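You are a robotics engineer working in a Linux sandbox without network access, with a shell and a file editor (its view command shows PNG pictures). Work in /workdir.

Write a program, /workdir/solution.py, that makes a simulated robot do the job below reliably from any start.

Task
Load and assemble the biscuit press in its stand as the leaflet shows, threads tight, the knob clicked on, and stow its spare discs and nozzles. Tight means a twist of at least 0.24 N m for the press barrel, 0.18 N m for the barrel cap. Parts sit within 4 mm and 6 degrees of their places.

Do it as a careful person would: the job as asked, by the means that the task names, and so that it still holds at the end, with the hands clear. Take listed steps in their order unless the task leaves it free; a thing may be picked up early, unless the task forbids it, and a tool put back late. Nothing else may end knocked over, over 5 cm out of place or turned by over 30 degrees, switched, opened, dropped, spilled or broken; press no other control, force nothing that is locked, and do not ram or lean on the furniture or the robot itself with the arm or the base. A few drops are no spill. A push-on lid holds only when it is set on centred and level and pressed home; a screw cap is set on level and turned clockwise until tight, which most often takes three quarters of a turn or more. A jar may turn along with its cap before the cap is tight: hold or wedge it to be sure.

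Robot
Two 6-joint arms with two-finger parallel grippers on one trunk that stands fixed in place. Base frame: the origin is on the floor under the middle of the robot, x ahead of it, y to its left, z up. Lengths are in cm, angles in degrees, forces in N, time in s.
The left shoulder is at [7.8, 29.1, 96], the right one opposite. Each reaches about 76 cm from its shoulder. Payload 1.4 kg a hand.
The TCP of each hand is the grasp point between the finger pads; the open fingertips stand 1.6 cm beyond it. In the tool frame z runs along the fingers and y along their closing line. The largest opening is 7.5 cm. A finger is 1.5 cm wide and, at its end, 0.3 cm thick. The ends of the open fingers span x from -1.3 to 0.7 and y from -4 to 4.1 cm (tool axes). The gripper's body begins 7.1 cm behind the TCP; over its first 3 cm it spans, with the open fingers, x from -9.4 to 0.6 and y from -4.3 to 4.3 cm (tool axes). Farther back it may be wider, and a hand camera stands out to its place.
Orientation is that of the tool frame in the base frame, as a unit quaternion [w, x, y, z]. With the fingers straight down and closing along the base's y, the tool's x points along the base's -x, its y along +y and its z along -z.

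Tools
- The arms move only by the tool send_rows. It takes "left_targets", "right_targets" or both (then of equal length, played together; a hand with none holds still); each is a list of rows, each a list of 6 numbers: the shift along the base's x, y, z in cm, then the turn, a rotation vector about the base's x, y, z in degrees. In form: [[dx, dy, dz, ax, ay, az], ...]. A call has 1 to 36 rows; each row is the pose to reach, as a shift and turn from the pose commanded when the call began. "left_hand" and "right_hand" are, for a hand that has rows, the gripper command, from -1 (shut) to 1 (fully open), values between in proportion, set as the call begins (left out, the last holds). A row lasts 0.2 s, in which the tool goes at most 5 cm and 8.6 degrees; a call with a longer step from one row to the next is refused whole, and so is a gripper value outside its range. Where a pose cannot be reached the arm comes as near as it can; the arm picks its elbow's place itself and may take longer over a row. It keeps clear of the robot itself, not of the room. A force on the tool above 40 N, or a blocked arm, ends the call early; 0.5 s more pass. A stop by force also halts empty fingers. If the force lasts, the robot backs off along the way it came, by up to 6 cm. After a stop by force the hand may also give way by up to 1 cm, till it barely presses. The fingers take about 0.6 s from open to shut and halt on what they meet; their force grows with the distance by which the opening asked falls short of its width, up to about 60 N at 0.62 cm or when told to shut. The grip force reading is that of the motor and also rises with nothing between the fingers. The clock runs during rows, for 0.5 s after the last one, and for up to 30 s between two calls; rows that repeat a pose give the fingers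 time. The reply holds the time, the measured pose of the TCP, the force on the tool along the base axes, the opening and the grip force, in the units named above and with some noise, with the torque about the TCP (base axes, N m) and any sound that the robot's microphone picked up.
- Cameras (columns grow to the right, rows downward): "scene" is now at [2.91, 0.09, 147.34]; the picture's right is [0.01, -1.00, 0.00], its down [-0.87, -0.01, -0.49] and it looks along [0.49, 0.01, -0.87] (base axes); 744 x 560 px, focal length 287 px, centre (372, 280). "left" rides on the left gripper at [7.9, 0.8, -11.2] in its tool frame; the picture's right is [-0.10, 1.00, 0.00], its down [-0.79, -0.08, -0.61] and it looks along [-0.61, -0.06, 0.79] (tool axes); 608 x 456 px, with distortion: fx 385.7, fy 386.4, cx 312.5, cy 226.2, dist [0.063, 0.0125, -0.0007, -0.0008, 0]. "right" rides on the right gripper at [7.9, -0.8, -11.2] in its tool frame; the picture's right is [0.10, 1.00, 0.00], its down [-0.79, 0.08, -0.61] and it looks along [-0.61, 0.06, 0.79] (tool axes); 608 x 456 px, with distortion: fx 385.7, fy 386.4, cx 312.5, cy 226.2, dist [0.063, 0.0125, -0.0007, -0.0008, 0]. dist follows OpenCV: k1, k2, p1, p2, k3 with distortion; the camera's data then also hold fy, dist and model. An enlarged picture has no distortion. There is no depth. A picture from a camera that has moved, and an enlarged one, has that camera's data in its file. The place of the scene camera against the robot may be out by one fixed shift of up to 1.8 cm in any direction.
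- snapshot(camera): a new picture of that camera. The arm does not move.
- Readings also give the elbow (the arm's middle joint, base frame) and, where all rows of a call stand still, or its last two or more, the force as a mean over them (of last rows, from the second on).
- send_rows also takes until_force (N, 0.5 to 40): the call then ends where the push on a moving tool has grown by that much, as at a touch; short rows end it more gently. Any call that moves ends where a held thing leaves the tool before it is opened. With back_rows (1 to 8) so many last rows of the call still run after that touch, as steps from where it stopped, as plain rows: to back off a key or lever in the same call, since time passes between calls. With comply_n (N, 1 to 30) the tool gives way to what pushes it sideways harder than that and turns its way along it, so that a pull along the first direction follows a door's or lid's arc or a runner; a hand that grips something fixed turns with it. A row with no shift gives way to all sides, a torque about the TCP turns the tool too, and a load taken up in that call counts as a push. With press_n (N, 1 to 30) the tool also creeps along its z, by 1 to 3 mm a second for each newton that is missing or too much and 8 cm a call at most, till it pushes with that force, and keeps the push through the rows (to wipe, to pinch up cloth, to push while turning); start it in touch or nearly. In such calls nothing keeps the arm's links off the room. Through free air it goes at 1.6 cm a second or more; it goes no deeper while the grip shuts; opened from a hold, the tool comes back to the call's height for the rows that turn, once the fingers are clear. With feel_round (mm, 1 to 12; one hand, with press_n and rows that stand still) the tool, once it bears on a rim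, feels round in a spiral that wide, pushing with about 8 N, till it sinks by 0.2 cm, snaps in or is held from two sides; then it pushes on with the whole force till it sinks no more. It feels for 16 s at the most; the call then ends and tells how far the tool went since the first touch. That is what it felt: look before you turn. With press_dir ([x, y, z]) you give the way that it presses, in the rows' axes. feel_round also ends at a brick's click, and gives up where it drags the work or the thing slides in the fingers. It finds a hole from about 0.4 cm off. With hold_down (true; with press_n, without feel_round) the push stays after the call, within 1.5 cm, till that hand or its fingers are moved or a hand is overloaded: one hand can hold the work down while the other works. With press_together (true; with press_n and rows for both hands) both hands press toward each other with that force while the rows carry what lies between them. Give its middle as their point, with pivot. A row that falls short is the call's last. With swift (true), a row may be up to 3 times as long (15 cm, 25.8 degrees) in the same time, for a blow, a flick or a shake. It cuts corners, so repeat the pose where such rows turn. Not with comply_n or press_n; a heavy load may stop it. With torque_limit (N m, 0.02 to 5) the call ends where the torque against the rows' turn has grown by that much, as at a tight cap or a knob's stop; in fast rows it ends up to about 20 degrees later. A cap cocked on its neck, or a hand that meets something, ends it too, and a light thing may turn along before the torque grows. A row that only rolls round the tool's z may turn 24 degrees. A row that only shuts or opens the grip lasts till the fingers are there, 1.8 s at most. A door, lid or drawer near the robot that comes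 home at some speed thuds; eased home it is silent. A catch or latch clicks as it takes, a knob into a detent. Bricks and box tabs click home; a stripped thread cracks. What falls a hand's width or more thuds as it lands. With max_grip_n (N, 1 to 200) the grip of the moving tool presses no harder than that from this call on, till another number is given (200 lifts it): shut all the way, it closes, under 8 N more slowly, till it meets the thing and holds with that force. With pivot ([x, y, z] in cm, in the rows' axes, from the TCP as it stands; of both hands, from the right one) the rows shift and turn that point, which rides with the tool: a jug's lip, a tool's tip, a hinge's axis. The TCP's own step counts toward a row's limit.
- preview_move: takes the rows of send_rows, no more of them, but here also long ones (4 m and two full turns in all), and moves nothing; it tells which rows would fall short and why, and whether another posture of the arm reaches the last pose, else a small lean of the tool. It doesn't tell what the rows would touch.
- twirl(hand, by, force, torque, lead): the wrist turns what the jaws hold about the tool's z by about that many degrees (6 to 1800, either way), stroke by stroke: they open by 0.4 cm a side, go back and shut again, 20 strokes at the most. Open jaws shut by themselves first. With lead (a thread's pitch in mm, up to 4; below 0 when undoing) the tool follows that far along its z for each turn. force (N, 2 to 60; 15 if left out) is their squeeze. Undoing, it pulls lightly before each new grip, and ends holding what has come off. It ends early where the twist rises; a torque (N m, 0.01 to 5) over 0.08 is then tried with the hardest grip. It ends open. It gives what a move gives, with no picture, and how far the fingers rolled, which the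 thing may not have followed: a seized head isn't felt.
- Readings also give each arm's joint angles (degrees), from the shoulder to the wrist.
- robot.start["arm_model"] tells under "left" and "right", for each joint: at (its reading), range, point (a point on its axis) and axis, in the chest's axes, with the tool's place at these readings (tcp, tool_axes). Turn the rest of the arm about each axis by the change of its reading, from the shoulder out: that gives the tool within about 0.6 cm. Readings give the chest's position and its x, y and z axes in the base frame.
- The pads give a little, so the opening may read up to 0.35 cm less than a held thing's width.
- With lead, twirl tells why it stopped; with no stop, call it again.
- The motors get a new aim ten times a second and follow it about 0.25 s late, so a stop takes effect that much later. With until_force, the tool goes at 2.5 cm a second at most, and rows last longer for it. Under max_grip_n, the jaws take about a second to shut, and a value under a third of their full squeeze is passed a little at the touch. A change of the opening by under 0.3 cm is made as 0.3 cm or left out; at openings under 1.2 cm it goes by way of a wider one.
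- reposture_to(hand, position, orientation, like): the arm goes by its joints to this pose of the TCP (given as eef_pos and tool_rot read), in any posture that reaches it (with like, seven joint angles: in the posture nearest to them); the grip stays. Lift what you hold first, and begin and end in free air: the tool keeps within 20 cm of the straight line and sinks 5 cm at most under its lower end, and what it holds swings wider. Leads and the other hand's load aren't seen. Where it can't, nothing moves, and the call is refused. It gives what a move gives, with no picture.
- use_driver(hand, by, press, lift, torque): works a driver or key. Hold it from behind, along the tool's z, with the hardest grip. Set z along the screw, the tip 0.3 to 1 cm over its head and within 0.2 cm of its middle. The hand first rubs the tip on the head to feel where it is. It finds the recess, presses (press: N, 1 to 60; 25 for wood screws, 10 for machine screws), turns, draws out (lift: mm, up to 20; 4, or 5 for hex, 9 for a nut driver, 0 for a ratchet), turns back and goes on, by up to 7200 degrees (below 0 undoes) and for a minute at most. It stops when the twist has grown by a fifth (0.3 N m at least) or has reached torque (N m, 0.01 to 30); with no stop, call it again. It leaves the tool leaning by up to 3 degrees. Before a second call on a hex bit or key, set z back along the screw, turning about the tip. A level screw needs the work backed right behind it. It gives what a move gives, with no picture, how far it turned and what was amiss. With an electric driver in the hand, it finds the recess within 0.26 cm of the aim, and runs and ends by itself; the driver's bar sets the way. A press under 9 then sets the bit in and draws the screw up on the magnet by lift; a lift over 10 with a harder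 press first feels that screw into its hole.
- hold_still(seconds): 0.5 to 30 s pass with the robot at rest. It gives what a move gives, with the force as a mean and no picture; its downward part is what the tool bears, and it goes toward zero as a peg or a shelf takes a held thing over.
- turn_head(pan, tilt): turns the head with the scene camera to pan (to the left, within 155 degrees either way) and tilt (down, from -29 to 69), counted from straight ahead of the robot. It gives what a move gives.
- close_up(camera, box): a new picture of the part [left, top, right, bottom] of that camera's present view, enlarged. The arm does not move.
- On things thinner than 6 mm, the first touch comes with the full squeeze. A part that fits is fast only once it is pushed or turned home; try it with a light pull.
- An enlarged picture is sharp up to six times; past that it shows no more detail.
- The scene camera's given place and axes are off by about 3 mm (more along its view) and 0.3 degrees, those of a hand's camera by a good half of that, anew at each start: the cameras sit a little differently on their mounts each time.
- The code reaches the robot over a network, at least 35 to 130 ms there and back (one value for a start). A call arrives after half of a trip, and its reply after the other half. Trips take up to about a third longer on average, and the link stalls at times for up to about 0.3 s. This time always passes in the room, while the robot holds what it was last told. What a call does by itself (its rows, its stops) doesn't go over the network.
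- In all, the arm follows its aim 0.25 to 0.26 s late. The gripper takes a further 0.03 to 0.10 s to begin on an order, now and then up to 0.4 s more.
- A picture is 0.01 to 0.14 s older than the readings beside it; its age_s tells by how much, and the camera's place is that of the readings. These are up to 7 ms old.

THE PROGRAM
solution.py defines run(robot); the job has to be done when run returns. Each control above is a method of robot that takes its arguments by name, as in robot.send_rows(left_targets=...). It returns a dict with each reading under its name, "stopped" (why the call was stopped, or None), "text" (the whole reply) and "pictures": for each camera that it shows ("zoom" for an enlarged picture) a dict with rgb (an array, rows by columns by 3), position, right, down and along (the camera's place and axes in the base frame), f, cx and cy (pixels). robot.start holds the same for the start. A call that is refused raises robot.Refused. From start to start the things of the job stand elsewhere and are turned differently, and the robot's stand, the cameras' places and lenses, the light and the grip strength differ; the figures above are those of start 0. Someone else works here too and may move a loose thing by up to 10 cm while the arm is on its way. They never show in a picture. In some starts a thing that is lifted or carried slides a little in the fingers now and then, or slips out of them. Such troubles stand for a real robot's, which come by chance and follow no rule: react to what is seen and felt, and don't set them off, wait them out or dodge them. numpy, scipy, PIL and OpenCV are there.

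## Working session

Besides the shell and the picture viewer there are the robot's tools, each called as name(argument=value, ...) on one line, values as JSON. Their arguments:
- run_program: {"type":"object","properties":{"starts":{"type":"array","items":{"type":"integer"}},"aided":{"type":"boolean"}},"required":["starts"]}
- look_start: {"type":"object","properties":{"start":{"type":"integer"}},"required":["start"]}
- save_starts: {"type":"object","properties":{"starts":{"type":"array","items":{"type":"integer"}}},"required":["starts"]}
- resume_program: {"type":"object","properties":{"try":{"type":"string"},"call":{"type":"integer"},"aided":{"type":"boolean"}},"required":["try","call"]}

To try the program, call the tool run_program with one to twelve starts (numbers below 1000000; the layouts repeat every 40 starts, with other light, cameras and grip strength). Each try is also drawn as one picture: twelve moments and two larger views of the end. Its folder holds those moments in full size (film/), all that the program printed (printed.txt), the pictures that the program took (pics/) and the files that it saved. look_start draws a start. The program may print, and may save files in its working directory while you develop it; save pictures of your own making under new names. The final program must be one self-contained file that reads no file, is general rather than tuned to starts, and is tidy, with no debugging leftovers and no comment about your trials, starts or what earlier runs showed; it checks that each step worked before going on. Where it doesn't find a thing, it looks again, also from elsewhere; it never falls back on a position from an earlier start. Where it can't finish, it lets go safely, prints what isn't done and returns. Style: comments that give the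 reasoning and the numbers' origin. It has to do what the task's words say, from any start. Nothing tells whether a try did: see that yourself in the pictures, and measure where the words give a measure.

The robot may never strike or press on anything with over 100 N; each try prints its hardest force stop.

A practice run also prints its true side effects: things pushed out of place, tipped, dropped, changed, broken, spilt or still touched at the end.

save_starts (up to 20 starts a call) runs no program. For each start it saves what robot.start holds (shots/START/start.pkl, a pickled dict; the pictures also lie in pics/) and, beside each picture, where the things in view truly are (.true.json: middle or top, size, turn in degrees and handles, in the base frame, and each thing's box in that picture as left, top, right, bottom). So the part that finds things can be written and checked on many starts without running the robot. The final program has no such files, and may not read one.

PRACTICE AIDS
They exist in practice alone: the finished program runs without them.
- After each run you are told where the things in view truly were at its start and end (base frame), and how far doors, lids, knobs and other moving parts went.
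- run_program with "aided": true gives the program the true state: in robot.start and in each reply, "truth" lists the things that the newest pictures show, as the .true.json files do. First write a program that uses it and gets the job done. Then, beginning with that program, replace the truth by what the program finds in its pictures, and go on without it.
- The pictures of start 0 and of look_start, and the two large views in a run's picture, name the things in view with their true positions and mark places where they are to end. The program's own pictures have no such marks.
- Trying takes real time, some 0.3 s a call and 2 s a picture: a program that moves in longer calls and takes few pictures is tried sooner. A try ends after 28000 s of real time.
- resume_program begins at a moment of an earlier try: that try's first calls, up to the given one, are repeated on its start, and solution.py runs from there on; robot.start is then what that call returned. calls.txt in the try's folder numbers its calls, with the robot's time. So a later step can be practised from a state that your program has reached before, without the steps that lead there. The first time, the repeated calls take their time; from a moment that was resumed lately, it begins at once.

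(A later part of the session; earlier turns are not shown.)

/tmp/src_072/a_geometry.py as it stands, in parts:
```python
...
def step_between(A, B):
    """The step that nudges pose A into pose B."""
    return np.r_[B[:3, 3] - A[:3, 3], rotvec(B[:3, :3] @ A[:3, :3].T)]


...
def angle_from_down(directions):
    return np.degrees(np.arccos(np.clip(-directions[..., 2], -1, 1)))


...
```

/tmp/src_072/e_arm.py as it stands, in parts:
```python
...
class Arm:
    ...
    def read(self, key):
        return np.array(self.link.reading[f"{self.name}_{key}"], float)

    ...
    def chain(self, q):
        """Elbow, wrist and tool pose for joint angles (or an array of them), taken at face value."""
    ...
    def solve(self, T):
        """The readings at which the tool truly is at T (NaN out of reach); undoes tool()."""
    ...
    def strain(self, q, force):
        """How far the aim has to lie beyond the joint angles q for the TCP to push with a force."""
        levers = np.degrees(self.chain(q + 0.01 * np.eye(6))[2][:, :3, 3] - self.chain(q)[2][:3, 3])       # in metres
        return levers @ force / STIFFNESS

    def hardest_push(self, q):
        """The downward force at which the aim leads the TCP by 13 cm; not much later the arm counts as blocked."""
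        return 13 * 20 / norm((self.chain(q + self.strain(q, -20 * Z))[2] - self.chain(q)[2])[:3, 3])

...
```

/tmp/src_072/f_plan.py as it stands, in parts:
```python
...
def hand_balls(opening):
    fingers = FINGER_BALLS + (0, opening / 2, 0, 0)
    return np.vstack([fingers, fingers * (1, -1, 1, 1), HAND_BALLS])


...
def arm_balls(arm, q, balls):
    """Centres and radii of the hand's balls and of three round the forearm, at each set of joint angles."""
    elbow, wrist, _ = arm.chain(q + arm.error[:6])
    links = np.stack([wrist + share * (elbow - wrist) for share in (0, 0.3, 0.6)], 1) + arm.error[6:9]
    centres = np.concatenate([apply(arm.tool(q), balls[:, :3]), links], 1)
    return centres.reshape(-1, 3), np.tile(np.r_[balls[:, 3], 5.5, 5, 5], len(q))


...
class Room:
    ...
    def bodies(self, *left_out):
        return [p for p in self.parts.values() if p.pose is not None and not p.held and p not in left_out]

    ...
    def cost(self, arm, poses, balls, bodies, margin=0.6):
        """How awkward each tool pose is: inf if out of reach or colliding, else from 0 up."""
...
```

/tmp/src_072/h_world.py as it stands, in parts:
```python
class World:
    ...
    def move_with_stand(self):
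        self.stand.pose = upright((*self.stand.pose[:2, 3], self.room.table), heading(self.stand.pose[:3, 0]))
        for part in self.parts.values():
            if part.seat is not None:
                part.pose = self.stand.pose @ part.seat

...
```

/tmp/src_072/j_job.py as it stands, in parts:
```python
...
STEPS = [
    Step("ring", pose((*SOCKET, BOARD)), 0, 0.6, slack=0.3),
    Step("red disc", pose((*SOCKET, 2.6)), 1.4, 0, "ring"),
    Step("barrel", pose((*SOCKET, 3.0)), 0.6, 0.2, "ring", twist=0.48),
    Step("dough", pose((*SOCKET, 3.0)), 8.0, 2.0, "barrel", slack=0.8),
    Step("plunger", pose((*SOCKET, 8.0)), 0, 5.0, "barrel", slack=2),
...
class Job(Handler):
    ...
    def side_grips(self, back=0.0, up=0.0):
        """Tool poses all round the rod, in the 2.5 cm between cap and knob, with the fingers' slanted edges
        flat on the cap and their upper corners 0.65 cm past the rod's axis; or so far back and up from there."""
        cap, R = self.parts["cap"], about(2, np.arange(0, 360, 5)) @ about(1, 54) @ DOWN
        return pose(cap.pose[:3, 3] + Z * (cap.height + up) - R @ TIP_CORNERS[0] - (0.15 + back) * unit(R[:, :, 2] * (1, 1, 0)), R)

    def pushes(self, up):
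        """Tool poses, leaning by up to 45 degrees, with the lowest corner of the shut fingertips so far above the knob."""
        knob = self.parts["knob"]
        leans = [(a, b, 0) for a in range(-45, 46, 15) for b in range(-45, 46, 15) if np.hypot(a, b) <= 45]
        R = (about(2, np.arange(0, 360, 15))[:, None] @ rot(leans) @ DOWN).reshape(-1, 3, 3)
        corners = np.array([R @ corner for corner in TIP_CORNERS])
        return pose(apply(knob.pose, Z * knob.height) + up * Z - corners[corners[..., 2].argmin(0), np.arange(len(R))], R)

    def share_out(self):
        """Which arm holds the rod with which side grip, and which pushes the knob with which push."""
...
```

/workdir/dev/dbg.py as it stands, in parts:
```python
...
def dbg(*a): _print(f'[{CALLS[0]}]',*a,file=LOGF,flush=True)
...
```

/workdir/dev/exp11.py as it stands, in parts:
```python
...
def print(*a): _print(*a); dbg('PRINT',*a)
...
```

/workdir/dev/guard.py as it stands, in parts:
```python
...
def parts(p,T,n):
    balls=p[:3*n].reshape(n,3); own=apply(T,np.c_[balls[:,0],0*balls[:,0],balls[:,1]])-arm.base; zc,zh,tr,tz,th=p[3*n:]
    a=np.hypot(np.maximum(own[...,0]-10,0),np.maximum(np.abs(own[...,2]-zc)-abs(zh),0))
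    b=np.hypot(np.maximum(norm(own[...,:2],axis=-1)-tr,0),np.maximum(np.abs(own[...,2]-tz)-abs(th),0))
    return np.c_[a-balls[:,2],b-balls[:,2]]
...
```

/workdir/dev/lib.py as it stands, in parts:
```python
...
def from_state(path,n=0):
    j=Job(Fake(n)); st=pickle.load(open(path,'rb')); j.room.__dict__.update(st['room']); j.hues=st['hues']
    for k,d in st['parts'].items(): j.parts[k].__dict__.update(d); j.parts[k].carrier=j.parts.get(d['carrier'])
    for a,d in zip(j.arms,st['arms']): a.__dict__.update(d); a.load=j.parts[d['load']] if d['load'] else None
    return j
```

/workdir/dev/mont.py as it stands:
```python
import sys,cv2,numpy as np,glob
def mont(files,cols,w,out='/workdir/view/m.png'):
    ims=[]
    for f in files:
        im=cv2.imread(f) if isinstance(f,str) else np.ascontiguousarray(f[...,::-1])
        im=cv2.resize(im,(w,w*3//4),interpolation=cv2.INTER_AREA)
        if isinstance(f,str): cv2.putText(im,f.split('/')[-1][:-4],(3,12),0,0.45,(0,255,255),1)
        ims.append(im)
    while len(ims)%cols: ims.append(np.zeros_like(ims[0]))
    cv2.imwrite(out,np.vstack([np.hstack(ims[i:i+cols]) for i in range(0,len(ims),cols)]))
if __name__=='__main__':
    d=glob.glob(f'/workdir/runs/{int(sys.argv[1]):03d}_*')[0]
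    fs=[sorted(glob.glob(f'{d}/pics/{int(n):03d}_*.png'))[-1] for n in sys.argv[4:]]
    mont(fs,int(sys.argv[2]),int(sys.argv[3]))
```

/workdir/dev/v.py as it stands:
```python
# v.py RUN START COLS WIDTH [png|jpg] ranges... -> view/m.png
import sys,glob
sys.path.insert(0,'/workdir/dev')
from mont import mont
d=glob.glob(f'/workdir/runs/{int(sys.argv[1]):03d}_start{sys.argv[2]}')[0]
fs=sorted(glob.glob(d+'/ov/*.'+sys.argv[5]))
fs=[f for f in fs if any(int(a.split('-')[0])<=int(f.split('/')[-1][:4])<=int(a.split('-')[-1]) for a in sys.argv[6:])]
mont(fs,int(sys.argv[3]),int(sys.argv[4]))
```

```bash
cd /workdir; cat src/e_arm*
```

```text
# ---------------------------------------------------------------------------
# Arms. Moves are planned in joint angles, because the joints' friction and the
# errors of their readings both belong to single joints.
# ---------------------------------------------------------------------------

# Link lengths and joint ranges as robot.start["arm_model"] gives them.
UPPER_ARM, FOREARM, WRIST, HAND = 26.4, np.array([24.5, 0, 6]), 7.4, np.array([4.4, 0, 16.63])
LOWEST = np.array([-148, -88, 2, -88, 2, -118.0])
HIGHEST = np.array([173, 118, 175, 88, 178, 118.0])
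DOWN = np.diag([-1.0, 1, -1])
PARKED = np.array([-45, 0, 95, 80, 90, 0.0])    # swung outward, clear of the head camera's view of the table
# Friction makes each joint stop this many degrees short of its aim, moving up and moving down.
DRAG = np.array([[0.35, 1.55, 0.75, 1.2, 1.05, 0.85], [0.35, 1.75, 1.45, 1.15, 1.05, 0.85]])
STIFFNESS = np.array([1.4, 1.4, 1.4, 0.42, 0.175, 0.175])       # N m for each degree that a joint trails its aim
FULL_OPENING = 7.5
TIP = np.array([0, 0, 1.6])     # midway between the fingertips' ends, in the tool frame
TIP_CORNERS = TIP + np.outer((-0.69, 0.69), X)


class Failure(Exception):
    """A step did not work out."""


class Stopped(Failure):
    """The robot ended a move early."""


class Link:
    """The robot, with its latest readings at hand."""

    def __init__(self, robot):
        self.robot, self.reading = robot, dict(robot.start)

    def call(self, control, **arguments):
        try:
            reply = getattr(self.robot, control)(**arguments)
        except self.robot.Refused as refusal:
            raise Failure(f"the robot refused a call: {refusal}") from refusal
        self.reading.update(reply)
        return reply


class Arm:
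    def __init__(self, link, name):
        self.link, self.name, self.side = link, name, 1 if name == "right" else -1
        self.base = np.array(link.reading["chest position"]) + (6, -30 * self.side, 0)
        self.aim, self.drag = self.joints, DRAG.copy()
        shot, q = link.reading["pictures"][name], self.read("tool_rot")
        self.mount = inv(pose(self.read("eef_pos"), Rotation.from_quat(np.roll(q, -1)).as_matrix())) @ camera_pose(shot)
        self.mount_doubt = spread(0.16, 0.15)
        # What the readings miss: an offset for each joint, a shift of the whole arm against the
        # head camera, and a small remainder that holds only near the posture of the last picture.
        self.error = np.zeros(15)
        self.doubt = np.diag(np.r_[[2.5] * 6, [1.0] * 3, [0.15] * 3, [0.3] * 3] ** 2)
        self.looked_from = self.joints
        self.load, self.hold = None, None       # the part in the hand, and its pose in the tool frame
        self.taken_from, self.held_width = None, 0.0

    def read(self, key):
        return np.array(self.link.reading[f"{self.name}_{key}"], float)

    @property
    def joints(self):
        return np.delete(self.read("joint angles"), 2)

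    @property
    def opening(self):
        return float(self.read("opening"))

    @property
    def touches(self):
        """Whether the hand bears on something. In free air the upward force reads within 1.2 N of zero."""
        return self.read("contact_force")[2] > 1.6

    @property
    def has_lost_load(self):
        return self.load is not None and (self.opening < self.held_width / 2 or self.read("finger_force") < 1)

    def support(self):
        """The upward force on the hand, as a mean over a short rest."""
        self.play([self.aim] * 4)
        return self.read("mean force")[2]

    def chain(self, q):
        """Elbow, wrist and tool pose for joint angles (or an array of them), taken at face value."""
        q0, q1, q2, q3, q4, q5 = np.moveaxis(q, -1, 0)
        turret = about(2, self.side * q0)
        elbow = self.base + turret @ (2 * X) + turret @ about(1, q1) @ (UPPER_ARM * Z)
        wrist = elbow + turret @ about(1, q1 + q2 - 90) @ FOREARM
        pitch = turret @ about(1, q1 + q2 + q3 - 180)
        R = pitch @ about(0, self.side * (90 - q4)) @ about(2, -self.side * q5) @ DOWN
        return elbow, wrist, pose(wrist - pitch @ (WRIST * Z) + R @ HAND, R)

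    def tool(self, q=None, error=None):
        """Where the tool truly is at these readings."""
        q, error = self.joints if q is None else q, self.error if error is None else error
        return nudged(self.chain(q + error[:6])[2], np.r_[error[6:9], 0, 0, 0] + error[9:])

    def solve(self, T):
        """The readings at which the tool truly is at T (NaN out of reach); undoes tool()."""
        T = nudged(T, -np.r_[self.error[6:9], 0, 0, 0] - self.error[9:])
        x, y, z = np.moveaxis(T[..., :3, 3] - T[..., :3, :3] @ HAND - self.base, -1, 0)
        azimuth = np.degrees(np.arctan2(y, x))
        M = about(2, -azimuth) @ T[..., :3, :3] @ DOWN
        pitch, roll = np.arctan2(M[..., 0, 2], M[..., 2, 2]), np.arctan2(M[..., 1, 0], M[..., 1, 1])
        out, up = np.hypot(x, y) - 2 + WRIST * np.sin(pitch), z + WRIST * np.cos(pitch)
        span, forearm = np.hypot(out, up), norm(FOREARM)
        with np.errstate(invalid="ignore"):
            q1 = np.arctan2(out, up) - np.arccos((UPPER_ARM ** 2 + span ** 2 - forearm ** 2) / (2 * UPPER_ARM * span))
            q2 = np.arccos((span ** 2 - UPPER_ARM ** 2 - forearm ** 2) / (2 * UPPER_ARM * forearm))
        q2 = q2 + np.arctan2(FOREARM[2], FOREARM[0])
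        q4 = np.pi / 2 + self.side * np.arcsin(np.clip(M[..., 1, 2], -1, 1))
        q = [self.side * np.radians(azimuth), q1, q2, pitch + np.pi - q1 - q2, q4, -self.side * roll]
        return np.degrees(np.stack(q, -1)) - self.error[:6]

    # -- learning the errors from pictures --

    def camera(self):
        """The hand camera's pose, its covariance, and how the pose depends on the errors."""
        kept = np.exp(-norm((self.joints - self.looked_from) / (40, 40, 40, 60, 60, 120)))
        fade = np.r_[np.ones(9), np.full(6, kept)]
        self.error, self.doubt = self.error * fade, self.doubt * np.outer(fade, fade)
        self.doubt[9:, 9:] += spread(0.15, 0.3) * (1 - kept ** 2) + spread(0.02, 0.04)
        self.looked_from = self.joints
        T = self.tool() @ self.mount
        H = np.array([step_between(T, self.tool(error=self.error + 0.01 * e) @ self.mount) for e in np.eye(15)]).T * 100
        return T, H @ self.doubt @ H.T, H

    def learn(self, expected, found, found_covariance):
        T, covariance, H = expected
        gain = self.doubt @ H.T @ np.linalg.inv(covariance)
        self.error = self.error + gain @ step_between(T, found)
        self.doubt = self.doubt - gain @ (covariance - found_covariance) @ gain.T

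    # -- moving --

    def play(self, aims, opening=None, **options):
        """Sends joint aims as rows, with more rows between them where a step would be too long."""
        if opening is not None:
            options[f"{self.name}_hand"] = float(np.clip(2 * opening / FULL_OPENING - 1, -1, 1))
        # A row may be 5 cm and 8.6 degrees long. A load is carried at half that speed, so it doesn't fly far if it slips.
        rows, last, longest = [], self.aim, (2.3, 6) if self.load else (4.5, 8)
        for aim in aims:
            tenths = self.chain(np.linspace(last, aim, 11))[2]
            steps = np.array([step_between(a, b) for a, b in zip(tenths, tenths[1:])]) * 10
            count = int(max(norm(steps[:, :3], axis=1).max() / longest[0], norm(steps[:, 3:], axis=1).max() / longest[1])) + 1
            rows += list(np.linspace(last, aim, count + 1)[1:])
            last = aim
        for first in range(0, len(rows), 36):
            start, batch = self.chain(self.aim)[2], np.array(rows[first:first + 36])
            targets = [step_between(start, T).tolist() for T in self.chain(batch)[2]]
            reply = self.link.call("send_rows", **{f"{self.name}_targets": targets}, **options)
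            self.aim = batch[-1]
            if reply["stopped"]:
                self.reset_aim()
                raise Stopped(f"the {self.name} arm was stopped: {reply['stopped']}")
        return reply

    def reset_aim(self):
        """Rows count from the commanded pose, which gets uncertain by a stop or a row that falls short; this commands a known one."""
        self.aim = self.joints
        T = self.chain(self.aim)[2]
        with suppress(Failure):
            self.link.call("reposture_to", hand=self.name, position=T[:3, 3].tolist(), like=self.read("joint angles").tolist(),
                           orientation=np.roll(Rotation.from_matrix(T[:3, :3]).as_quat(), 1).tolist())

    def lead(self, direction):
        """How far ahead of the joints the aim has to be for them to move that way."""
        return np.where(direction > 0, self.drag[0], self.drag[1]) * np.sign(direction)

    def rest(self, q):
        """The aim in the middle of the friction's dead band, where the joints stick firmly at q."""
        return q + (self.drag[0] - self.drag[1]) / 2

    def strain(self, q, force):
        """How far the aim has to lie beyond the joint angles q for the TCP to push with a force."""
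        levers = np.degrees(self.chain(q + 0.01 * np.eye(6))[2][:, :3, 3] - self.chain(q)[2][:3, 3])       # in metres
        return levers @ force / STIFFNESS

    def hardest_push(self, q):
        """The downward force at which the aim leads the TCP by 13 cm; not much later the arm counts as blocked."""
        return 13 * 20 / norm((self.chain(q + self.strain(q, -20 * Z))[2] - self.chain(q)[2])[:3, 3])

    def bear_down(self, path, force, **options):
        """Takes the joints from the first point of a path through the others, pushing straight down, and keeps the push."""
        aims = [q + self.lead(np.sign(q - before)) + self.strain(q, -force * Z) for before, q in zip(path, path[1:])]
        return self.play(aims + aims[-1:] * 2, **options)

    def follow(self, path, **options):
        """Takes the joints through a path, each led by its drag in the direction that it moves.
        What the joints miss at its end corrects the drag for the next move, unless something holds them up."""
        aims, at, way = [], self.joints, np.zeros(6)
        for q in path:
            moving = np.abs(q - at) > 0.06
            way = np.where(moving, np.sign(q - at), way)
            lead = np.where(way == 0, self.rest(np.zeros(6)), self.lead(way))
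            if not aims:
                aims.append(at + lead)
            at = np.where(moving, q, at)
            aims.append(at + lead)
        reply = self.play(aims + [aims[-1]] * 2 + [self.rest(at)], **options)
        if self.has_lost_load:
            raise Failure(f"the {self.load.name} has slipped out of the fingers")
        if not self.touches:
            short = np.clip((at - self.joints) * way, -0.4, 0.4)
            self.drag = np.clip(self.drag + 0.6 * short * np.array([way > 0, way < 0]), 0.4 * DRAG, 1.3 * DRAG + 0.3)
        return reply

    def line(self, T, pitch=1.5, **options):
        """Takes the tool straight to T, by pitch (cm) a row."""
        start = self.tool()
        step = step_between(start, T)
        count = int(max(norm(step[:3]) / pitch, norm(step[3:]) / 5)) + 1
        path = self.solve(np.array([nudged(start, step * (k + 1) / count) for k in range(count)]))
        if np.isnan(path).any():
            raise Failure(f"the {self.name} arm cannot reach that far")
        return self.follow(path, **options)

    def by_wrist(self, q, point, goal):
        """q with the wrist's joints changed so that a point of the tool comes over goal, at much the same height."""
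        def place(joints):
            return apply(self.tool(joints), point) * (1, 1, 0.6)
        J = np.array([place(q + e) - place(q) for e in np.eye(6)[3:]]).T
        miss = np.r_[goal[:2] - place(q)[:2], 0]
        return q + np.r_[0, 0, 0, np.linalg.solve(J.T @ J + np.diag([0.002, 0.002, 0.02]), J.T @ miss)]

    def settle(self, T, point=TIP, tolerance=(0.06, 0.12)):
        """Creeps up on T until a point of the tool is within tolerance, sideways and in height. The big joints
        move in jerks of a millimetre or two, so the last bit is left to the wrist."""
        goal = apply(T, point)
        for count in range(12):
            sideways, height = np.multiply(tolerance, max(count - 4, 1))        # if that takes long, less will do
            miss = goal - apply(self.tool(), point)
            if norm(miss[:2]) > max(sideways, 0.3) or abs(miss[2]) > height or count < 7 and norm(step_between(self.tool(), T)[3:]) > 1.2:
                self.line(T)
            elif norm(miss[:2]) > sideways:
                self.follow([self.by_wrist(self.joints, point, goal)])
            else:
                return
        if norm(goal - apply(self.tool(), point)) > 0.8:
            self.reset_aim()
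            raise Failure(f"the {self.name} hand does not get where it should")

    def rise(self, height):
        """Lifts the hand straight up or, at full stretch, by swinging the whole arm up: about 1.2 degrees for each cm."""
        T = drawn_up(self.tool(), height)
        if self.solve(T)[2] > 22:
            self.line(T, 0.8)
        else:
            self.follow([self.joints - (0, 1.2 * height, 0, 0, 0, 0)])

    def set_fingers(self, opening, force=200):
        self.play([self.aim] * (7 if opening == 0 or force < 8 else 3), opening, max_grip_n=force)
```

```bash
cd /workdir; ls runs/073_start66/state_*; cat dev/lib.py; sed -n 1,200p src/f_plan*
```

```text
runs/073_start66/state_19.pkl
runs/073_start66/state_236.pkl
runs/073_start66/state_363.pkl
runs/073_start66/state_392.pkl
runs/073_start66/state_441.pkl
runs/073_start66/state_51.pkl
runs/073_start66/state_619.pkl
runs/073_start66/state_95.pkl
import glob,pickle,sys,time,json
for _f in sorted(glob.glob('/workdir/src/[a-z]_*.py')): exec(compile(open(_f).read(),_f,'exec'))
sys.path.insert(0,'/workdir/dev')
from mont import mont
np.set_printoptions(precision=2,suppress=True,linewidth=200)
exec(open('/workdir/dev/draw.py').read())
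class Fake:
    def __init__(s,n): s.start=pickle.load(open(f'/workdir/shots/{n}/start.pkl','rb'))
def load_log(n): return pickle.load(open(glob.glob(f'/workdir/runs/{n:03d}_*')[0]+'/log.pkl','rb'))
def load_fit(path):
    d=pickle.load(open(path,'rb')); run=path.split('/ov/')[0]; n=int(path.split('/')[-1][:4])
    fs=[f'{run}/ov/{n:04d}.png']
    shot=dict(d['shot'],rgb=cv2.imread(fs[0])[...,::-1].copy()); pic=Picture(shot,d['hue']); pic.pose=d['start'][0]
    def body(nm,T,held):
        b=Body(finger_solids(d['opening']),T) if nm=='hand' else make_parts()[nm]; b.pose=T; b.held=held; return b
    C=np.linalg.inv(d['prior'])
    return d,Fit(pic,body(d['name'],d['start'][1],d['held']),C[6:,6:],[body(*o) for o in d['others']],C[:6,:6])
def layout(n):
    T={}
    for c in ('scene','left','right'):
        for t in json.load(open(f'/workdir/shots/{n}/pics/000_{c}.true.json'))['things']:
            T[(t['name'],tuple(t['centre']))]=t
    return list(T.values())
def stand_of(n):
    t=[t for t in layout(n) if t['name']=='press stand']
    return upright((*t[0]['centre'][:2],73),t[0]['yaw']) if t else None
def from_state(path,n=0):
    j=Job(Fake(n)); st=pickle.load(open(path,'rb')); j.room.__dict__.update(st['room']); j.hues=st['hues']
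    for k,d in st['parts'].items(): j.parts[k].__dict__.update(d); j.parts[k].carrier=j.parts.get(d['carrier'])
    for a,d in zip(j.arms,st['arms']): a.__dict__.update(d); a.load=j.parts[d['load']] if d['load'] else None
    return j

# ---------------------------------------------------------------------------
# Planning: how to hold a part, and how to get there without touching anything.
# ---------------------------------------------------------------------------

# Balls (x, y, z, radius) that cover the hand in the tool frame, with a margin on all but the fingers.
FINGER_BALLS = np.array([(0.55, 0.14, 1.45, 0.16), (-0.6, 0.14, 1.45, 0.16), (0.45, 0.2, 0.6, 0.25), (-1.2, 0.2, 0.6, 0.25),
                         (0.35, 0.3, -0.6, 0.35), (-2.0, 0.3, -0.6, 0.35), (0.1, 0.7, -2.4, 0.7), (-2.8, 0.6, -2.4, 0.7),
                         (-0.3, 1.1, -4.8, 1.1), (-2.4, 1.0, -4.8, 1.1), (-4.5, 0.9, -4.8, 1.1)])
HAND_BALLS = np.array([(x, y, -8.9, 2.6) for x in (-7.7, -4.4, -1.1) for y in (-2.8, 0, 2.8)]
                      + [(x, y, -7.4, 1.0) for x in (-9.2, 0.4) for y in (-4.2, 4.2)]
                      + [(-4.4, 0, -13, 4.5), (-4.4, 0, -18, 5.0), (8.4, 0, -12.2, 2.9), (5.2, 0, -13, 1.8), (2, 0, -13.3, 1.8)])
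# The robot's mounting plate overhangs the table. Its front edge, underside and top, as preview_move shows them:
PLATE_EDGE, PLATE_BOTTOM, PLATE_TOP = 16.0, 79.5, 85.5
LEAN = 0.5      # the leaflets lean back by this much for each cm of height


def drawn_up(tool, height):
    """A tool pose raised by so much: straight up or, near the robot, along the fingers and out from under its plate."""
    along = tool[..., :3, 2] / np.minimum(tool[..., 2:3, 2], -0.7)
    return pose(height * np.where(tool[..., :1, 3] < PLATE_EDGE + 8, along, Z)) @ tool


def gaps_to_robot(points, shoulder):
    """How far points are from the robot's plate and from one of its shoulders."""
    to_plate = np.hypot(np.maximum(points[..., 0] - PLATE_EDGE, 0), points[..., 2] - points[..., 2].clip(PLATE_BOTTOM, PLATE_TOP))
    local = points - shoulder
    to_shoulder = np.hypot(np.maximum(norm(local[..., :2], axis=-1) - 6.3, 0), local[..., 2] - local[..., 2].clip(-10, 2))
    return np.minimum(to_plate, to_shoulder)


def hand_balls(opening):
    fingers = FINGER_BALLS + (0, opening / 2, 0, 0)
    return np.vstack([fingers, fingers * (1, -1, 1, 1), HAND_BALLS])


def load_balls(part, hold):
    """Balls round the corners of a part that sits at pose hold in the tool frame."""
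    corners = np.vstack([solid.corners[::2] for solid in part.solids] + [Z * part.height / 2])
    return np.c_[apply(hold, corners), np.full(len(corners), 0.05)]


def arm_balls(arm, q, balls):
    """Centres and radii of the hand's balls and of three round the forearm, at each set of joint angles."""
    elbow, wrist, _ = arm.chain(q + arm.error[:6])
    links = np.stack([wrist + share * (elbow - wrist) for share in (0, 0.3, 0.6)], 1) + arm.error[6:9]
    centres = np.concatenate([apply(arm.tool(q), balls[:, :3]), links], 1)
    return centres.reshape(-1, 3), np.tile(np.r_[balls[:, 3], 5.5, 5, 5], len(q))


def gaps_to(body, centres, radii):
    """How far each ball is from a body; only roughly if that is more than 3 cm."""
    local = apply(inv(body.pose), centres)
    gaps = norm(np.maximum(np.maximum(body.corners.min(0) - local, local - body.corners.max(0)), 0), axis=1) - radii
    near = np.flatnonzero(gaps < 3)
    if len(near):
        exact = np.min([(local[near] @ s.planes[:, :3].T - s.planes[:, 3]).max(1) for s in body.solids], axis=0)
        gaps[near] = np.maximum(exact - radii[near], np.where(gaps[near] > -radii[near], gaps[near], -np.inf))
    return gaps


class Room:
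    """Everything a hand has to keep clear of."""
    CELL, CORNER, SHAPE = 0.5, np.array([5.0, -75.0]), (190, 320)       # a map of the table top

    def __init__(self, parts):
        self.parts, self.table = parts, None
        self.backdrop = np.full(self.SHAPE, 50.0)       # distance to the foot of the leaflets and the wall
        self.bare = np.zeros(self.SHAPE)                # distance to the nearest spot that is not bare table
        self.beyond = np.zeros(self.SHAPE)              # distance beyond the table's edge
        self.busy = {}                                  # balls round an arm that stays at its work, by arm

    def look_up(self, chart, xy):
        cells = ((xy - self.CORNER) / self.CELL + 0.5).astype(int)
        return chart[np.clip(cells[..., 0], 0, self.SHAPE[0] - 1), np.clip(cells[..., 1], 0, self.SHAPE[1] - 1)]

    def bodies(self, *left_out):
        return [p for p in self.parts.values() if p.pose is not None and not p.held and p not in left_out]

    def gaps_to_backdrop(self, points):
        return self.look_up(self.backdrop, points[..., :2] - LEAN * (points[..., 2:] - self.table) * (1, 0))

    def open_view(self, arm, tools, points):
        """By how many degrees the lines of sight from a hand's camera to points pass the robot and the leaflets."""
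        eyes = (tools @ arm.mount)[..., None, :3, 3]
        sights = np.linspace(0.05, 0.7, 9)[:, None] * (points[..., None, :] - eyes)
        gaps = np.minimum(gaps_to_robot(eyes + sights, arm.base), self.gaps_to_backdrop(eyes + sights))
        return np.degrees(gaps / norm(sights, axis=-1)).min(-1)

    def clearance(self, arm, q, balls, bodies):
        """The least gap between the arm, at each set of joint angles, and the room."""
        centres, radii = arm_balls(arm, q, balls)
        gaps = np.minimum(centres[:, 2] - self.table, self.gaps_to_backdrop(centres)) - radii
        for body in bodies + [part.ghost for part in self.parts.values() if part.ghost]:
            gaps = np.minimum(gaps, gaps_to(body, centres, radii))
        for other in self.busy.keys() - {arm}:
            gaps = np.minimum(gaps, (cdist(centres, self.busy[other][0]) - self.busy[other][1]).min(1) - radii)
        gaps = gaps.reshape(len(q), -1).min(1)
        # The robot keeps 0.5 cm between the hand and its own plate and shoulder, and judges that by the joints' aims.
        for joints in (q + DRAG[0] * (0, 1, 1, 0, 0, 0), q + arm.error[:6]):
            own = gaps_to_robot(apply(arm.chain(joints)[2], balls[:, :3]), arm.base) - balls[:, 3]
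            gaps = np.minimum(gaps, (own.min(1) - 0.6) / 2)
        return gaps

    def cost(self, arm, poses, balls, bodies, margin=0.6):
        """How awkward each tool pose is: inf if out of reach or colliding, else from 0 up."""
        q = arm.solve(poses.reshape(-1, 4, 4))
        slack = np.nan_to_num(np.minimum(q - LOWEST, HIGHEST - q), nan=-1.0)
        slack[:, 2] -= 22       # near full stretch the elbow has to turn far for the smallest move
        cost, fine = np.full(len(q), np.inf), slack.min(1) > 3
        if fine.any():
            gap = self.clearance(arm, q[fine], balls, bodies)
            low = apply(poses.reshape(-1, 4, 4)[fine], HAND_BALLS[:, :3])[..., 2] - HAND_BALLS[:, 3] - self.table
            cost[fine] = (np.where(gap > 0, 0, np.inf) + (np.clip(1 - gap / margin, 0, 1)) ** 2
                          + np.clip(1 - low.min(1) / 4, 0, 1) * 2      # things of other jobs are up to 4 cm high
                          + (np.clip(1 - slack[fine] / (15, 15, 30, 12, 15, 15), 0, 1) ** 2).sum(1) * 2)
        return cost.reshape(poses.shape[:-2])

    def route(self, arm, goal, balls, bodies):
        """Joint angles that lead to goal clear of the room: straight, or over one or two points higher up."""
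        start, scale = arm.joints, np.array([1, 1, 0.8, 0.5, 0.4, 0.25])
        at_ends = self.clearance(arm, np.array([start, goal]), balls, bodies)

        def passable(points):
            q = np.vstack([np.linspace(a, b, int(np.abs((b - a) * scale).max() / 1.5) + 2) for a, b in zip(points, points[1:])])
            way = np.r_[0, np.cumsum(norm(np.diff(arm.chain(q)[2][:, :3, 3], axis=0), axis=1))]
            needed = np.minimum(1.5, np.minimum(at_ends[0] + 0.25 * way, at_ends[1] + 0.25 * (way[-1] - way)) - 0.2)
            return (self.clearance(arm, q, balls, bodies) > needed).all()

        if passable([start, goal]):
            return [goal]
        random = np.random.default_rng(0)
        for size in (0.5, 1, 2):
            shares = random.uniform(-0.1, 1.1, (60, 1)).clip(0, 1)
            vias = start + shares * (goal - start) + size * random.normal((0, -10, -2, 4, 0, 0), (7, 8, 10, 12, 8, 14), (60, 6))
            vias = np.vstack([vias] + [arm.solve(lifted(arm.tool(q), size * h)) for q in (start, goal) for h in (4, 7, 10)])
            vias = vias[((vias > LOWEST + (2, 2, 22, 2, 2, 2)) & (vias < HIGHEST - 2)).all(1)]
            vias = vias[self.clearance(arm, vias, balls, bodies) > 1.5] if len(vias) else vias
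            firsts = [v for v in vias if passable([start, v, v])]
            options = [[v] for v in firsts] + [[v, w] for v in firsts[-12:] for w in vias[-12:]]
            options.sort(key=lambda o: norm(np.diff([start, *o, goal], axis=0) * scale, axis=1).sum() + 10 * len(o))
            for option in options:
                if passable([start, *option, goal]):
                    return [*option, goal]
        return None


def rim_grips(part, tilt, anywhere=False):
    """Tool poses in a part's frame that close across its axis, tilted about the closing line by up to so
    many degrees from straight down its axis. Returns them, a cost that prefers deep grips, and the opening."""
    R = about(2, 90) @ about(1, np.arange(-tilt, tilt + 1, 7.5)) @ DOWN        # closing along x, across the ring's flats
    grips, costs = [], []
    for height in part.grips if anywhere else [part.grip]:
        for share in (1, 0.6, 0.3) if part.reach > 0.5 else (1,):
            # The pads widen backward, so the middle of a deep grip lies behind the TCP.
            grips.append(pose(Z * height + R @ (np.array([0.3, 0, 1]) * part.reach * share - TIP), R))
            costs.append(np.full(len(R), 3 * (1 - share) + (height != part.grip)))
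    return np.concatenate(grips), np.concatenate(costs), part.width


def flat_grips(disc):
    """Tool poses in a disc's frame that take it by its rim off a flat top, with the fingertips' lowest corners on that top."""
    tilts = np.arange(-45, 46, 7.5)
    R = about(2, 90) @ about(1, tilts) @ DOWN
    corners = apply(pose(R=R), TIP_CORNERS)
    # The less the fingers tilt, the more of their ends' width is low enough to touch the rim.
    shift = np.clip(np.abs(tilts) / 45, 0, 1)[:, None] * 0.8 * (corners[np.arange(len(R)), corners[..., 2].argmin(1)] - R @ TIP) + R @ TIP
    shift[:, 2] = corners[..., 2].min(1) - 0.08
    return pose(-shift, R), (tilts / 30) ** 2, disc.width


def face_grips(disc):
    """Tool poses in a disc's frame that pinch it by its faces, the tips 0.3 cm short of its centre."""
    R = np.array([about(1, -90) @ about(2, turn) for turn in (90, -90)])
    return pose(Z * disc.grip - R @ (TIP + 0.3 * Z), R), np.zeros(2), disc.height


def likenesses(part):
    """The turns after which a part is the same: about its axis and, if it is two-sided, end over end."""
    spins = upright((0, 0, 0), np.arange(0, 360, part.period or 10))
    return np.concatenate([spins, spins @ part.end_over_end]) if part.two_sided else spins
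```

```bash
cd /workdir; for d in runs/0[5-7]*; do [ -f $d/dbg.txt ] && { n=$(grep -c ' bear ' $d/dbg.txt); [ $n -gt 0 ] && echo $d $(grep ' bear ' $d/dbg.txt | awk '$3!="12.0"{printf "%.0f ", $3}'); }; done; grep -l "arm was blocked" runs/0[4-7]*/dbg.txt
```

```text
runs/050_start0 8 10 12 14 16 18
runs/050_start17
runs/050_start19 8 12 17 21
runs/050_start22
runs/050_start31 8 11 14 18 21
runs/050_start38
runs/052_start1
runs/052_start6
runs/052_start7
runs/056_start17 8 10 12 15 17 19
runs/056_start20 8 10 12 14 16 18
runs/056_start22 8 11 14 17 20
runs/056_start33
runs/056_start38
runs/056_start7
runs/062_start49 8 11 14 17 19 22
runs/062_start51 8 10 13 15 18 20 22
runs/062_start53 8 12 16 19
runs/062_start54 8 11 14 16
runs/062_start55 8 11 13 16 19
runs/067_start50 8 11 15 18 21
runs/067_start56 8 11 14 17 20
runs/067_start58 8 12 15 19
runs/070_start63
runs/073_start63 8 10 13 15 17 19
runs/073_start64 8 11 13 16
runs/073_start65 8 12 16 20 23
runs/073_start66 8 10 8 10 8 10 8 10 12 8 10 12 8 10 12
runs/046_start4/dbg.txt
runs/073_start66/dbg.txt
```

```bash
cd /workdir; cat > /tmp/a.py <<'EOF'
exec(open('/workdir/dev/lib.py').read())
import re
for run in ['073_start66','073_start63','073_start64','073_start65','050_start0','056_start17','056_start20','062_start51','062_start54']:
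    d='/workdir/runs/'+run
    L=[l for l in open(d+'/dbg.txt') if ' bear ' in l and not l.split()[2]=='12.0']
    print(run); print(''.join(L[-4:]),end='')
EOF
python3 /tmp/a.py; grep -n "^689\|^ *689" runs/073_start66/calls.txt | cut -c1-900; sed -n 688,692p runs/073_start66/calls.txt | cut -c1-700; grep -n "bear" dev/*.py | head -5
```

```text
073_start66
[930]    bear 11.800395274322925 z 94.53 lag 0.3 F [-1.6 -1.3  9.7] M [ 0.03 -0.03 -0.03]
[989]    bear 8.0 z 94.69 lag 0.2 F [-1.  -0.4  6. ] M [ 0.02 -0.01  0.  ]
[990]    bear 9.952626870029526 z 94.66 lag 0.2 F [-1.3 -0.9  7.6] M [ 0.03 -0.01  0.  ]
[991]    bear 11.905253740059052 z 94.65 lag 0.3 F [-1.5  0.2 10.5] M [ 0.   -0.05 -0.05]
073_start63
[618]    bear 12.556041654867453 z 93.25 lag 0.2 F [-1.6  0.5 11.6] M [-0.01  0.01 -0.06]
[619]    bear 14.834062482301178 z 93.25 lag 0.2 F [-2.6 -1.1 13. ] M [0.01 0.   0.01]
[620]    bear 17.112083309734906 z 93.17 lag 0.2 F [-3.8 -1.3 14.8] M [ 0.03 -0.01 -0.02]
[621]    bear 19.39010413716863 z 92.98 lag 0.2 F [-2.8 -2.5 16.6] M [ 0.04  0.01 -0.03]
073_start64
[627]    bear 8.0 z 94.24 lag 0.1 F [0.4 0.  7. ] M [-0.02  0.   -0.03]
[628]    bear 10.648301739480399 z 94.1 lag 0.1 F [ 0.6 -0.2 11.9] M [-0.11 -0.01 -0.03]
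[629]    bear 13.296603478960797 z 94.1 lag 0.2 F [-1.1 -0.1 12.3] M [-0.09 -0.03 -0.03]
[630]    bear 15.944905218441196 z 93.86 lag 0.2 F [-2.9 -2.3 13.9] M [-0.04 -0.07 -0.01]
073_start65
[512]    bear 11.840602286479331 z 93.76 lag 0.0 F [ 0.7  1.3 10.4] M [-0.01  0.07  0.01]
[513]    bear 15.681204572958663 z 93.68 lag 0.0 F [ 1.1 -0.1 14.3] M [0.   0.08 0.04]
[514]    bear 19.521806859437994 z 93.56 lag 0.0 F [-0.4 -0.1 16.7] M [-0.03  0.07  0.01]
[515]    bear 23.362409145917326 z 93.27 lag 0.1 F [-0.4  0.  20. ] M [-0.01  0.07  0.05]
050_start0
[487]    bear 12.054007288937832 z 93.57 lag 0.2 F [-2.2 -1.3 11. ] M [-0.02  0.01 -0.02]
[488]    bear 14.08101093340675 z 93.47 lag 0.2 F [-1.2 -1.9 13.6] M [-0.01 -0.04 -0.03]
[489]    bear 16.108014577875664 z 93.37 lag 0.2 F [-2.2 -1.2 14.7] M [ 0.01 -0.02 -0.03]
[490]    bear 18.135018222344584 z 93.28 lag 0.2 F [-2.7 -1.5 15.7] M [ 0.06 -0.03 -0.06]
056_start17
[526]    bear 12.367711868942248 z 94.06 lag 0.1 F [-4.1 -3.3  8.6] M [0.04 0.07 0.  ]
[527]    bear 14.551567803413374 z 93.93 lag 0.2 F [-1.1 -1.6 12.6] M [0.02 0.06 0.01]
[528]    bear 16.735423737884496 z 93.87 lag 0.3 F [-1.2 -0.7 13.4] M [-0.03  0.09 -0.04]
[529]    bear 18.91927967235562 z 93.72 lag 0.3 F [-3.4 -2.2 16.6] M [-0.01  0.04  0.02]
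056_start20
[554]    bear 12.01424084898742 z 93.79 lag 0.2 F [ 1.4  1.3 14. ] M [-0.04  0.   -0.03]
[555]    bear 14.021361273481128 z 93.69 lag 0.2 F [-1.1  0.  12.5] M [-0.02  0.04 -0.05]
[556]    bear 16.02848169797484 z 93.63 lag 0.3 F [-1.9 -0.8 14.2] M [0.01 0.05 0.  ]
[557]    bear 18.035602122468546 z 93.46 lag 0.3 F [-0.7  0.2 19.4] M [-0.03 -0.03 -0.05]
062_start51
[459]    bear 15.1752498754108 z 93.77 lag 0.1 F [ 0.1 -0.9 17.5] M [-0.14  0.04  0.01]
[460]    bear 17.56699983388107 z 93.62 lag 0.1 F [-1.1 -1.2 17.1] M [-0.1   0.04  0.  ]
[461]    bear 19.958749792351334 z 93.52 lag 0.2 F [-2.2 -1.1 18.1] M [-0.07  0.05 -0.01]
[462]    bear 22.3504997508216 z 93.4 lag 0.3 F [-3.7 -1.5 20.7] M [-0.06  0.08 -0.04]
062_start54
[474]    bear 8.0 z 93.81 lag 0.1 F [1.2 1.5 7.9] M [-0.04  0.08 -0.02]
[475]    bear 10.76954767999797 z 93.72 lag 0.1 F [ 0.6 -0.1 10.3] M [-0.02  0.06  0.01]
[476]    bear 13.53909535999594 z 93.59 lag 0.1 F [ 0.7 -0.3 11.5] M [-0.06  0.08 -0.02]
[477]    bear 16.30864303999391 z 93.45 lag 0.1 F [ 0.7  0.6 16.7] M [-0.13  0.04 -0.02]
689:689 1412.4 s send_rows
688 1410.7 s send_rows
689 1412.4 s send_rows
690 1413.3 s reposture_to
691 1415.2 s send_rows
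692 1417.2 s send_rows
dev/exp10.py:15:            r=arm.bear_down(path,14+max(0,k-14))
dev/exp11.py:13:_bd=Arm.bear_down
dev/exp11.py:15:    r=_bd(self,path,force,**k); dbg('   bear',force,'z',self.tool()[2,3].round(2),'lag',(path[-1]-self.joints)[5].round(2),'F',self.read('contact_force'),'M',self.read('moment')); return r
dev/exp11.py:16:Arm.bear_down=bd
dev/exp13.py:7:            r=arm.bear_down([q,q],f); t=r['text']; r=w.link.call('snapshot',camera=arm.name); dbg(tr(r,['plunger','roll']))
```

```bash
cd /workdir; ls runs/073_start66/film; python3 dev/v.py 73 66 3 600 jpg 665-673
```

```text
00_0s.png
01_70s.png
02_120s.png
03_194s.png
04_311s.png
05_511s.png
06_712s.png
07_928s.png
08_1144s.png
09_1412s.png
10_1743s.png
11_1938s.png
```

View /workdir/runs/073_start66/film/09_1412s.png

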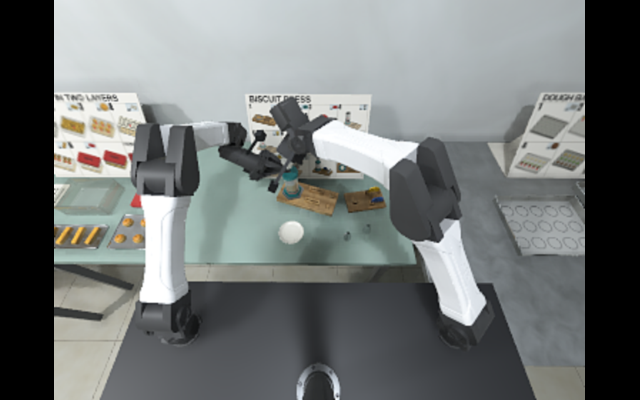

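```bash
cd /workdir; cat > /tmp/a.py <<'EOF'
exec(open('/workdir/dev/lib.py').read())
for path in ['073_start66/state_619']:
    j=from_state(f'/workdir/runs/{path}.pkl')
    k=j.parts['knob']; k.seat=STEPS[6].set_on; j.move_with_stand()
    holder,grip,pusher,push=j.share_out()
    T=j.pushes(0)[push]; q=pusher.solve(T)
    print(holder.name,grip*5,pusher.name,q,angle_from_down(T[:3,2]),pusher.hardest_push(q),pusher.strain(q,-20*Z), T[:3,:3])
    for f in (8,10,12,14,20):
        a=q+pusher.strain(q,-f*Z); print(f,a,step_between(pusher.chain(q)[2],pusher.chain(a)[2]))
    room=j.room; others = room.bodies(*(j.parts[name] for name in ("cap", "plunger", "knob")))
    for holder, pusher in (j.arms, j.arms[::-1]):
        holds = sum(room.cost(holder, T, hand_balls(3), others, 2) for T in (j.side_grips(), j.side_grips(4, 1.5)))
        print(holder.name,[(g*5,round(holds[g],1)) for g in np.flatnonzero(np.isfinite(holds))])
        room.busy={}
        c=sum(room.cost(pusher, j.pushes(up), hand_balls(0), room.bodies(k), 4) for up in (0, 3)); fine=np.isfinite(c)
        print(' free pusher',fine.sum(),np.sort([pusher.hardest_push(pusher.solve(T)) for T in j.pushes(0)[fine]])[::-1][:200:10])
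        for grip in np.flatnonzero(np.isfinite(holds))[::2]:
            room.busy = {holder: arm_balls(holder, holder.solve(j.side_grips()[grip, None]), hand_balls(0.7))}
            c = sum(room.cost(pusher, j.pushes(up), hand_balls(0), room.bodies(k), 4) for up in (0, 3)); fine=np.isfinite(c)
            if fine.any():
                hp=np.array([pusher.hardest_push(pusher.solve(T)) for T in j.pushes(0)[fine]]); o=np.argsort(-hp)[:4]
                print('  grip',grip*5,fine.sum(),hp[o],c[fine][o],angle_from_down(j.pushes(0)[fine][o][:,:3,2]))
EOF
python3 /tmp/a.py
```

```text
left 85 right [ 39.87  52.26  48.29  47.39 104.23  63.93] 42.42640687119284 19.95431988596787 [ 0.    8.2   5.22  5.41 -0.25 -1.94] [[-0.69  0.32  0.65]
 [ 0.55  0.82  0.17]
 [-0.48  0.48 -0.74]]
8 [ 39.87  55.54  50.38  49.56 104.13  63.15] [-1.61 -1.34 -4.9  -5.16  5.75  0.71]
10 [ 39.87  56.36  50.9   50.1  104.1   62.96] [-2.06 -1.72 -6.07 -6.43  7.2   0.89]
12 [ 39.87  57.18  51.42  50.64 104.08  62.76] [-2.54 -2.12 -7.22 -7.71  8.65  1.08]
14 [ 39.87  58.    51.95  51.18 104.05  62.57] [-3.04 -2.53 -8.34 -8.98 10.11  1.27]
20 [ 39.87  60.46  53.51  52.8  103.98  61.99] [ -4.64  -3.87 -11.55 -12.75  14.5    1.84]
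left [(np.int64(85), np.float64(0.6)), (np.int64(90), np.float64(0.6)), (np.int64(95), np.float64(0.6)), (np.int64(100), np.float64(1.7)), (np.int64(215), np.float64(0.9)), (np.int64(220), np.float64(0.6)), (np.int64(225), np.float64(0.6)), (np.int64(230), np.float64(0.6))]
 free pusher 18 [20.17 18.19]
  grip 85 18 [20.17 19.95 19.78 19.76] [2.26 1.1  1.   1.62] [45.   42.43 42.43 42.43]
  grip 95 18 [20.17 19.95 19.78 19.76] [2.49 1.26 1.28 1.97] [45.   42.43 42.43 42.43]
right []
 free pusher 141 [32.57 31.1  30.43 29.36 28.9  27.73 26.88 26.08 25.58 25.03 24.65 23.95 23.43 22.86 20.27]
```

```bash
cd /workdir; grep "TEXT.*blocked" runs/073_start66/dbg.txt | cut -c1-900 | head -3; grep -B8 "TEXT.*blocked" runs/046_start4/dbg.txt | cut -c1-500 | head -30; cat dev/exp13.py; ls dev
```

```text
[689] TEXT send_rows stopped in row 3 (right hand): the arm was blocked; the commanded pose is now the measured one ["right joints allow a turn about the tool's z of: [50.0, -180.0]", 'stops so far: 1', 'stopped in row 3 (right hand): the arm was blocked; the commanded pose is now the measured one']
[745] TEXT send_rows stopped in row 3 (right hand): the arm was blocked (hand on something outside); the commanded pose is now the measured one ["right joints allow a turn about the tool's z of: [50.0, -180.0]", 'stops so far: 2', 'stopped in row 3 (right hand): the arm was blocked (hand on something outside); the commanded pose is now the measured one']
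[805] TEXT send_rows stopped in row 3 (right hand): the arm was blocked (hand on something outside); the commanded pose is now the measured one ["right joints allow a turn about the tool's z of: [50.0, -180.0]", 'stops so far: 3', 'stopped in row 3 (right hand): the arm was blocked (hand on something outside); the commanded pose is now the measured one']
[436]   settle 4 calls, miss [0.01 0.14 0.07] [0.69 0.23 0.41]
[437]    follow at [50.3  11.19 94.22] miss [-0.12 -0.08 -0.42 -0.25  0.38  0.08] F [-0.6  0.5  0.9]
[438]    follow at [50.29 11.27 94.09] miss [-0.1  -0.14 -0.58 -0.43  0.31 -0.02] F [ 0.9  0.4 -0.5]
[438] lower 1.2649134604295824 0.0s
[439]    bear 8 z 94.13 lag 0.0 F [-1.6 -1.3  4.4] M [-0.04  0.01  0.  ]
[440]    bear 12 z 93.96 lag 0.0 F [-0.9 -0.3  8.9] M [-0.05  0.   -0.01]
[441]    bear 16 z 93.75 lag -0.4 F [-2.9 -3.5 12.7] M [0.03 0.05 0.03]
[442]    bear 20 z 93.57 lag -0.5 F [-2.2 -2.5 17.4] M [0.04 0.05 0.06]
[443] TEXT send_rows stopped in row 3 (right hand): the arm was blocked; the commanded pose is now the measured one ["right joints allow a turn about the tool's z of: [50.0, -10.0]", 'stops so far: 1', 'stopped in row 3 (right hand): the arm was blocked; the commanded pose is now the measured one']
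def run(robot):
    w=begin(Job,robot); P=w.parts; arm=w.arms[0]
    try:
        dbg(w.lower(arm,lifted(w.target,-1.5),0)); r=w.link.call('snapshot',camera=arm.name); dbg(tr(r,['plunger','roll']))
        q=arm.joints
        for f in (2,4,6,8,10,12,14,16,18,20,24,28):
            r=arm.bear_down([q,q],f); t=r['text']; r=w.link.call('snapshot',camera=arm.name); dbg(tr(r,['plunger','roll']))
            if 'click' in t: break
        arm.play([arm.rest(arm.joints)]*2); w.release(arm,4.6,4); r=w.link.call('snapshot',camera=arm.name); dbg(tr(r,['plunger','roll']))
    except Exception: dbg(traceback.format_exc())
an1.py
an10.py
an11.py
an12.py
an13.py
an14.py
an15.py
an16.py
an17.py
an18.py
an19.py
an2.pkl
an2.py
an20.py
an21.py
an22.py
an23.py
an24.py
an25.py
an26.py
an27.py
an28.py
an3.py
an4.pkl
an4.py
an5.py
an6.py
an7.pkl
an7.py
an8.py
an9.py
bar.py
bar2.py
base0.py
chart.py
dbg.py
draw.py
drop.py
ed.py
exp1.py
exp10.py
exp11.py
exp12.py
exp13.py
exp14.py
exp15.py
exp16.py
exp17.py
exp18.py
exp19.py
exp2.py
exp20.py
exp21.py
exp22.py
exp23.py
exp24.py
exp25.py
exp3.py
exp4.py
exp5.py
exp6.py
exp7.py
exp8.py
exp9.py
expo.py
fallen.py
fol.npy
fol.py
fol2.py
fol3.py
fol4.py
guard.py
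hb.py
hues.pkl
ins.py
kin0.py
knobfit.py
lib.py
log.sh
mk.sh
models0.py
mont.py
ov.py
plans.py
quit.py
red.py
replay.py
rests.py
resume.txt
ringz.py
slot.py
surv.py
surv2.py
v.py
why.py
zoomfit.py
```

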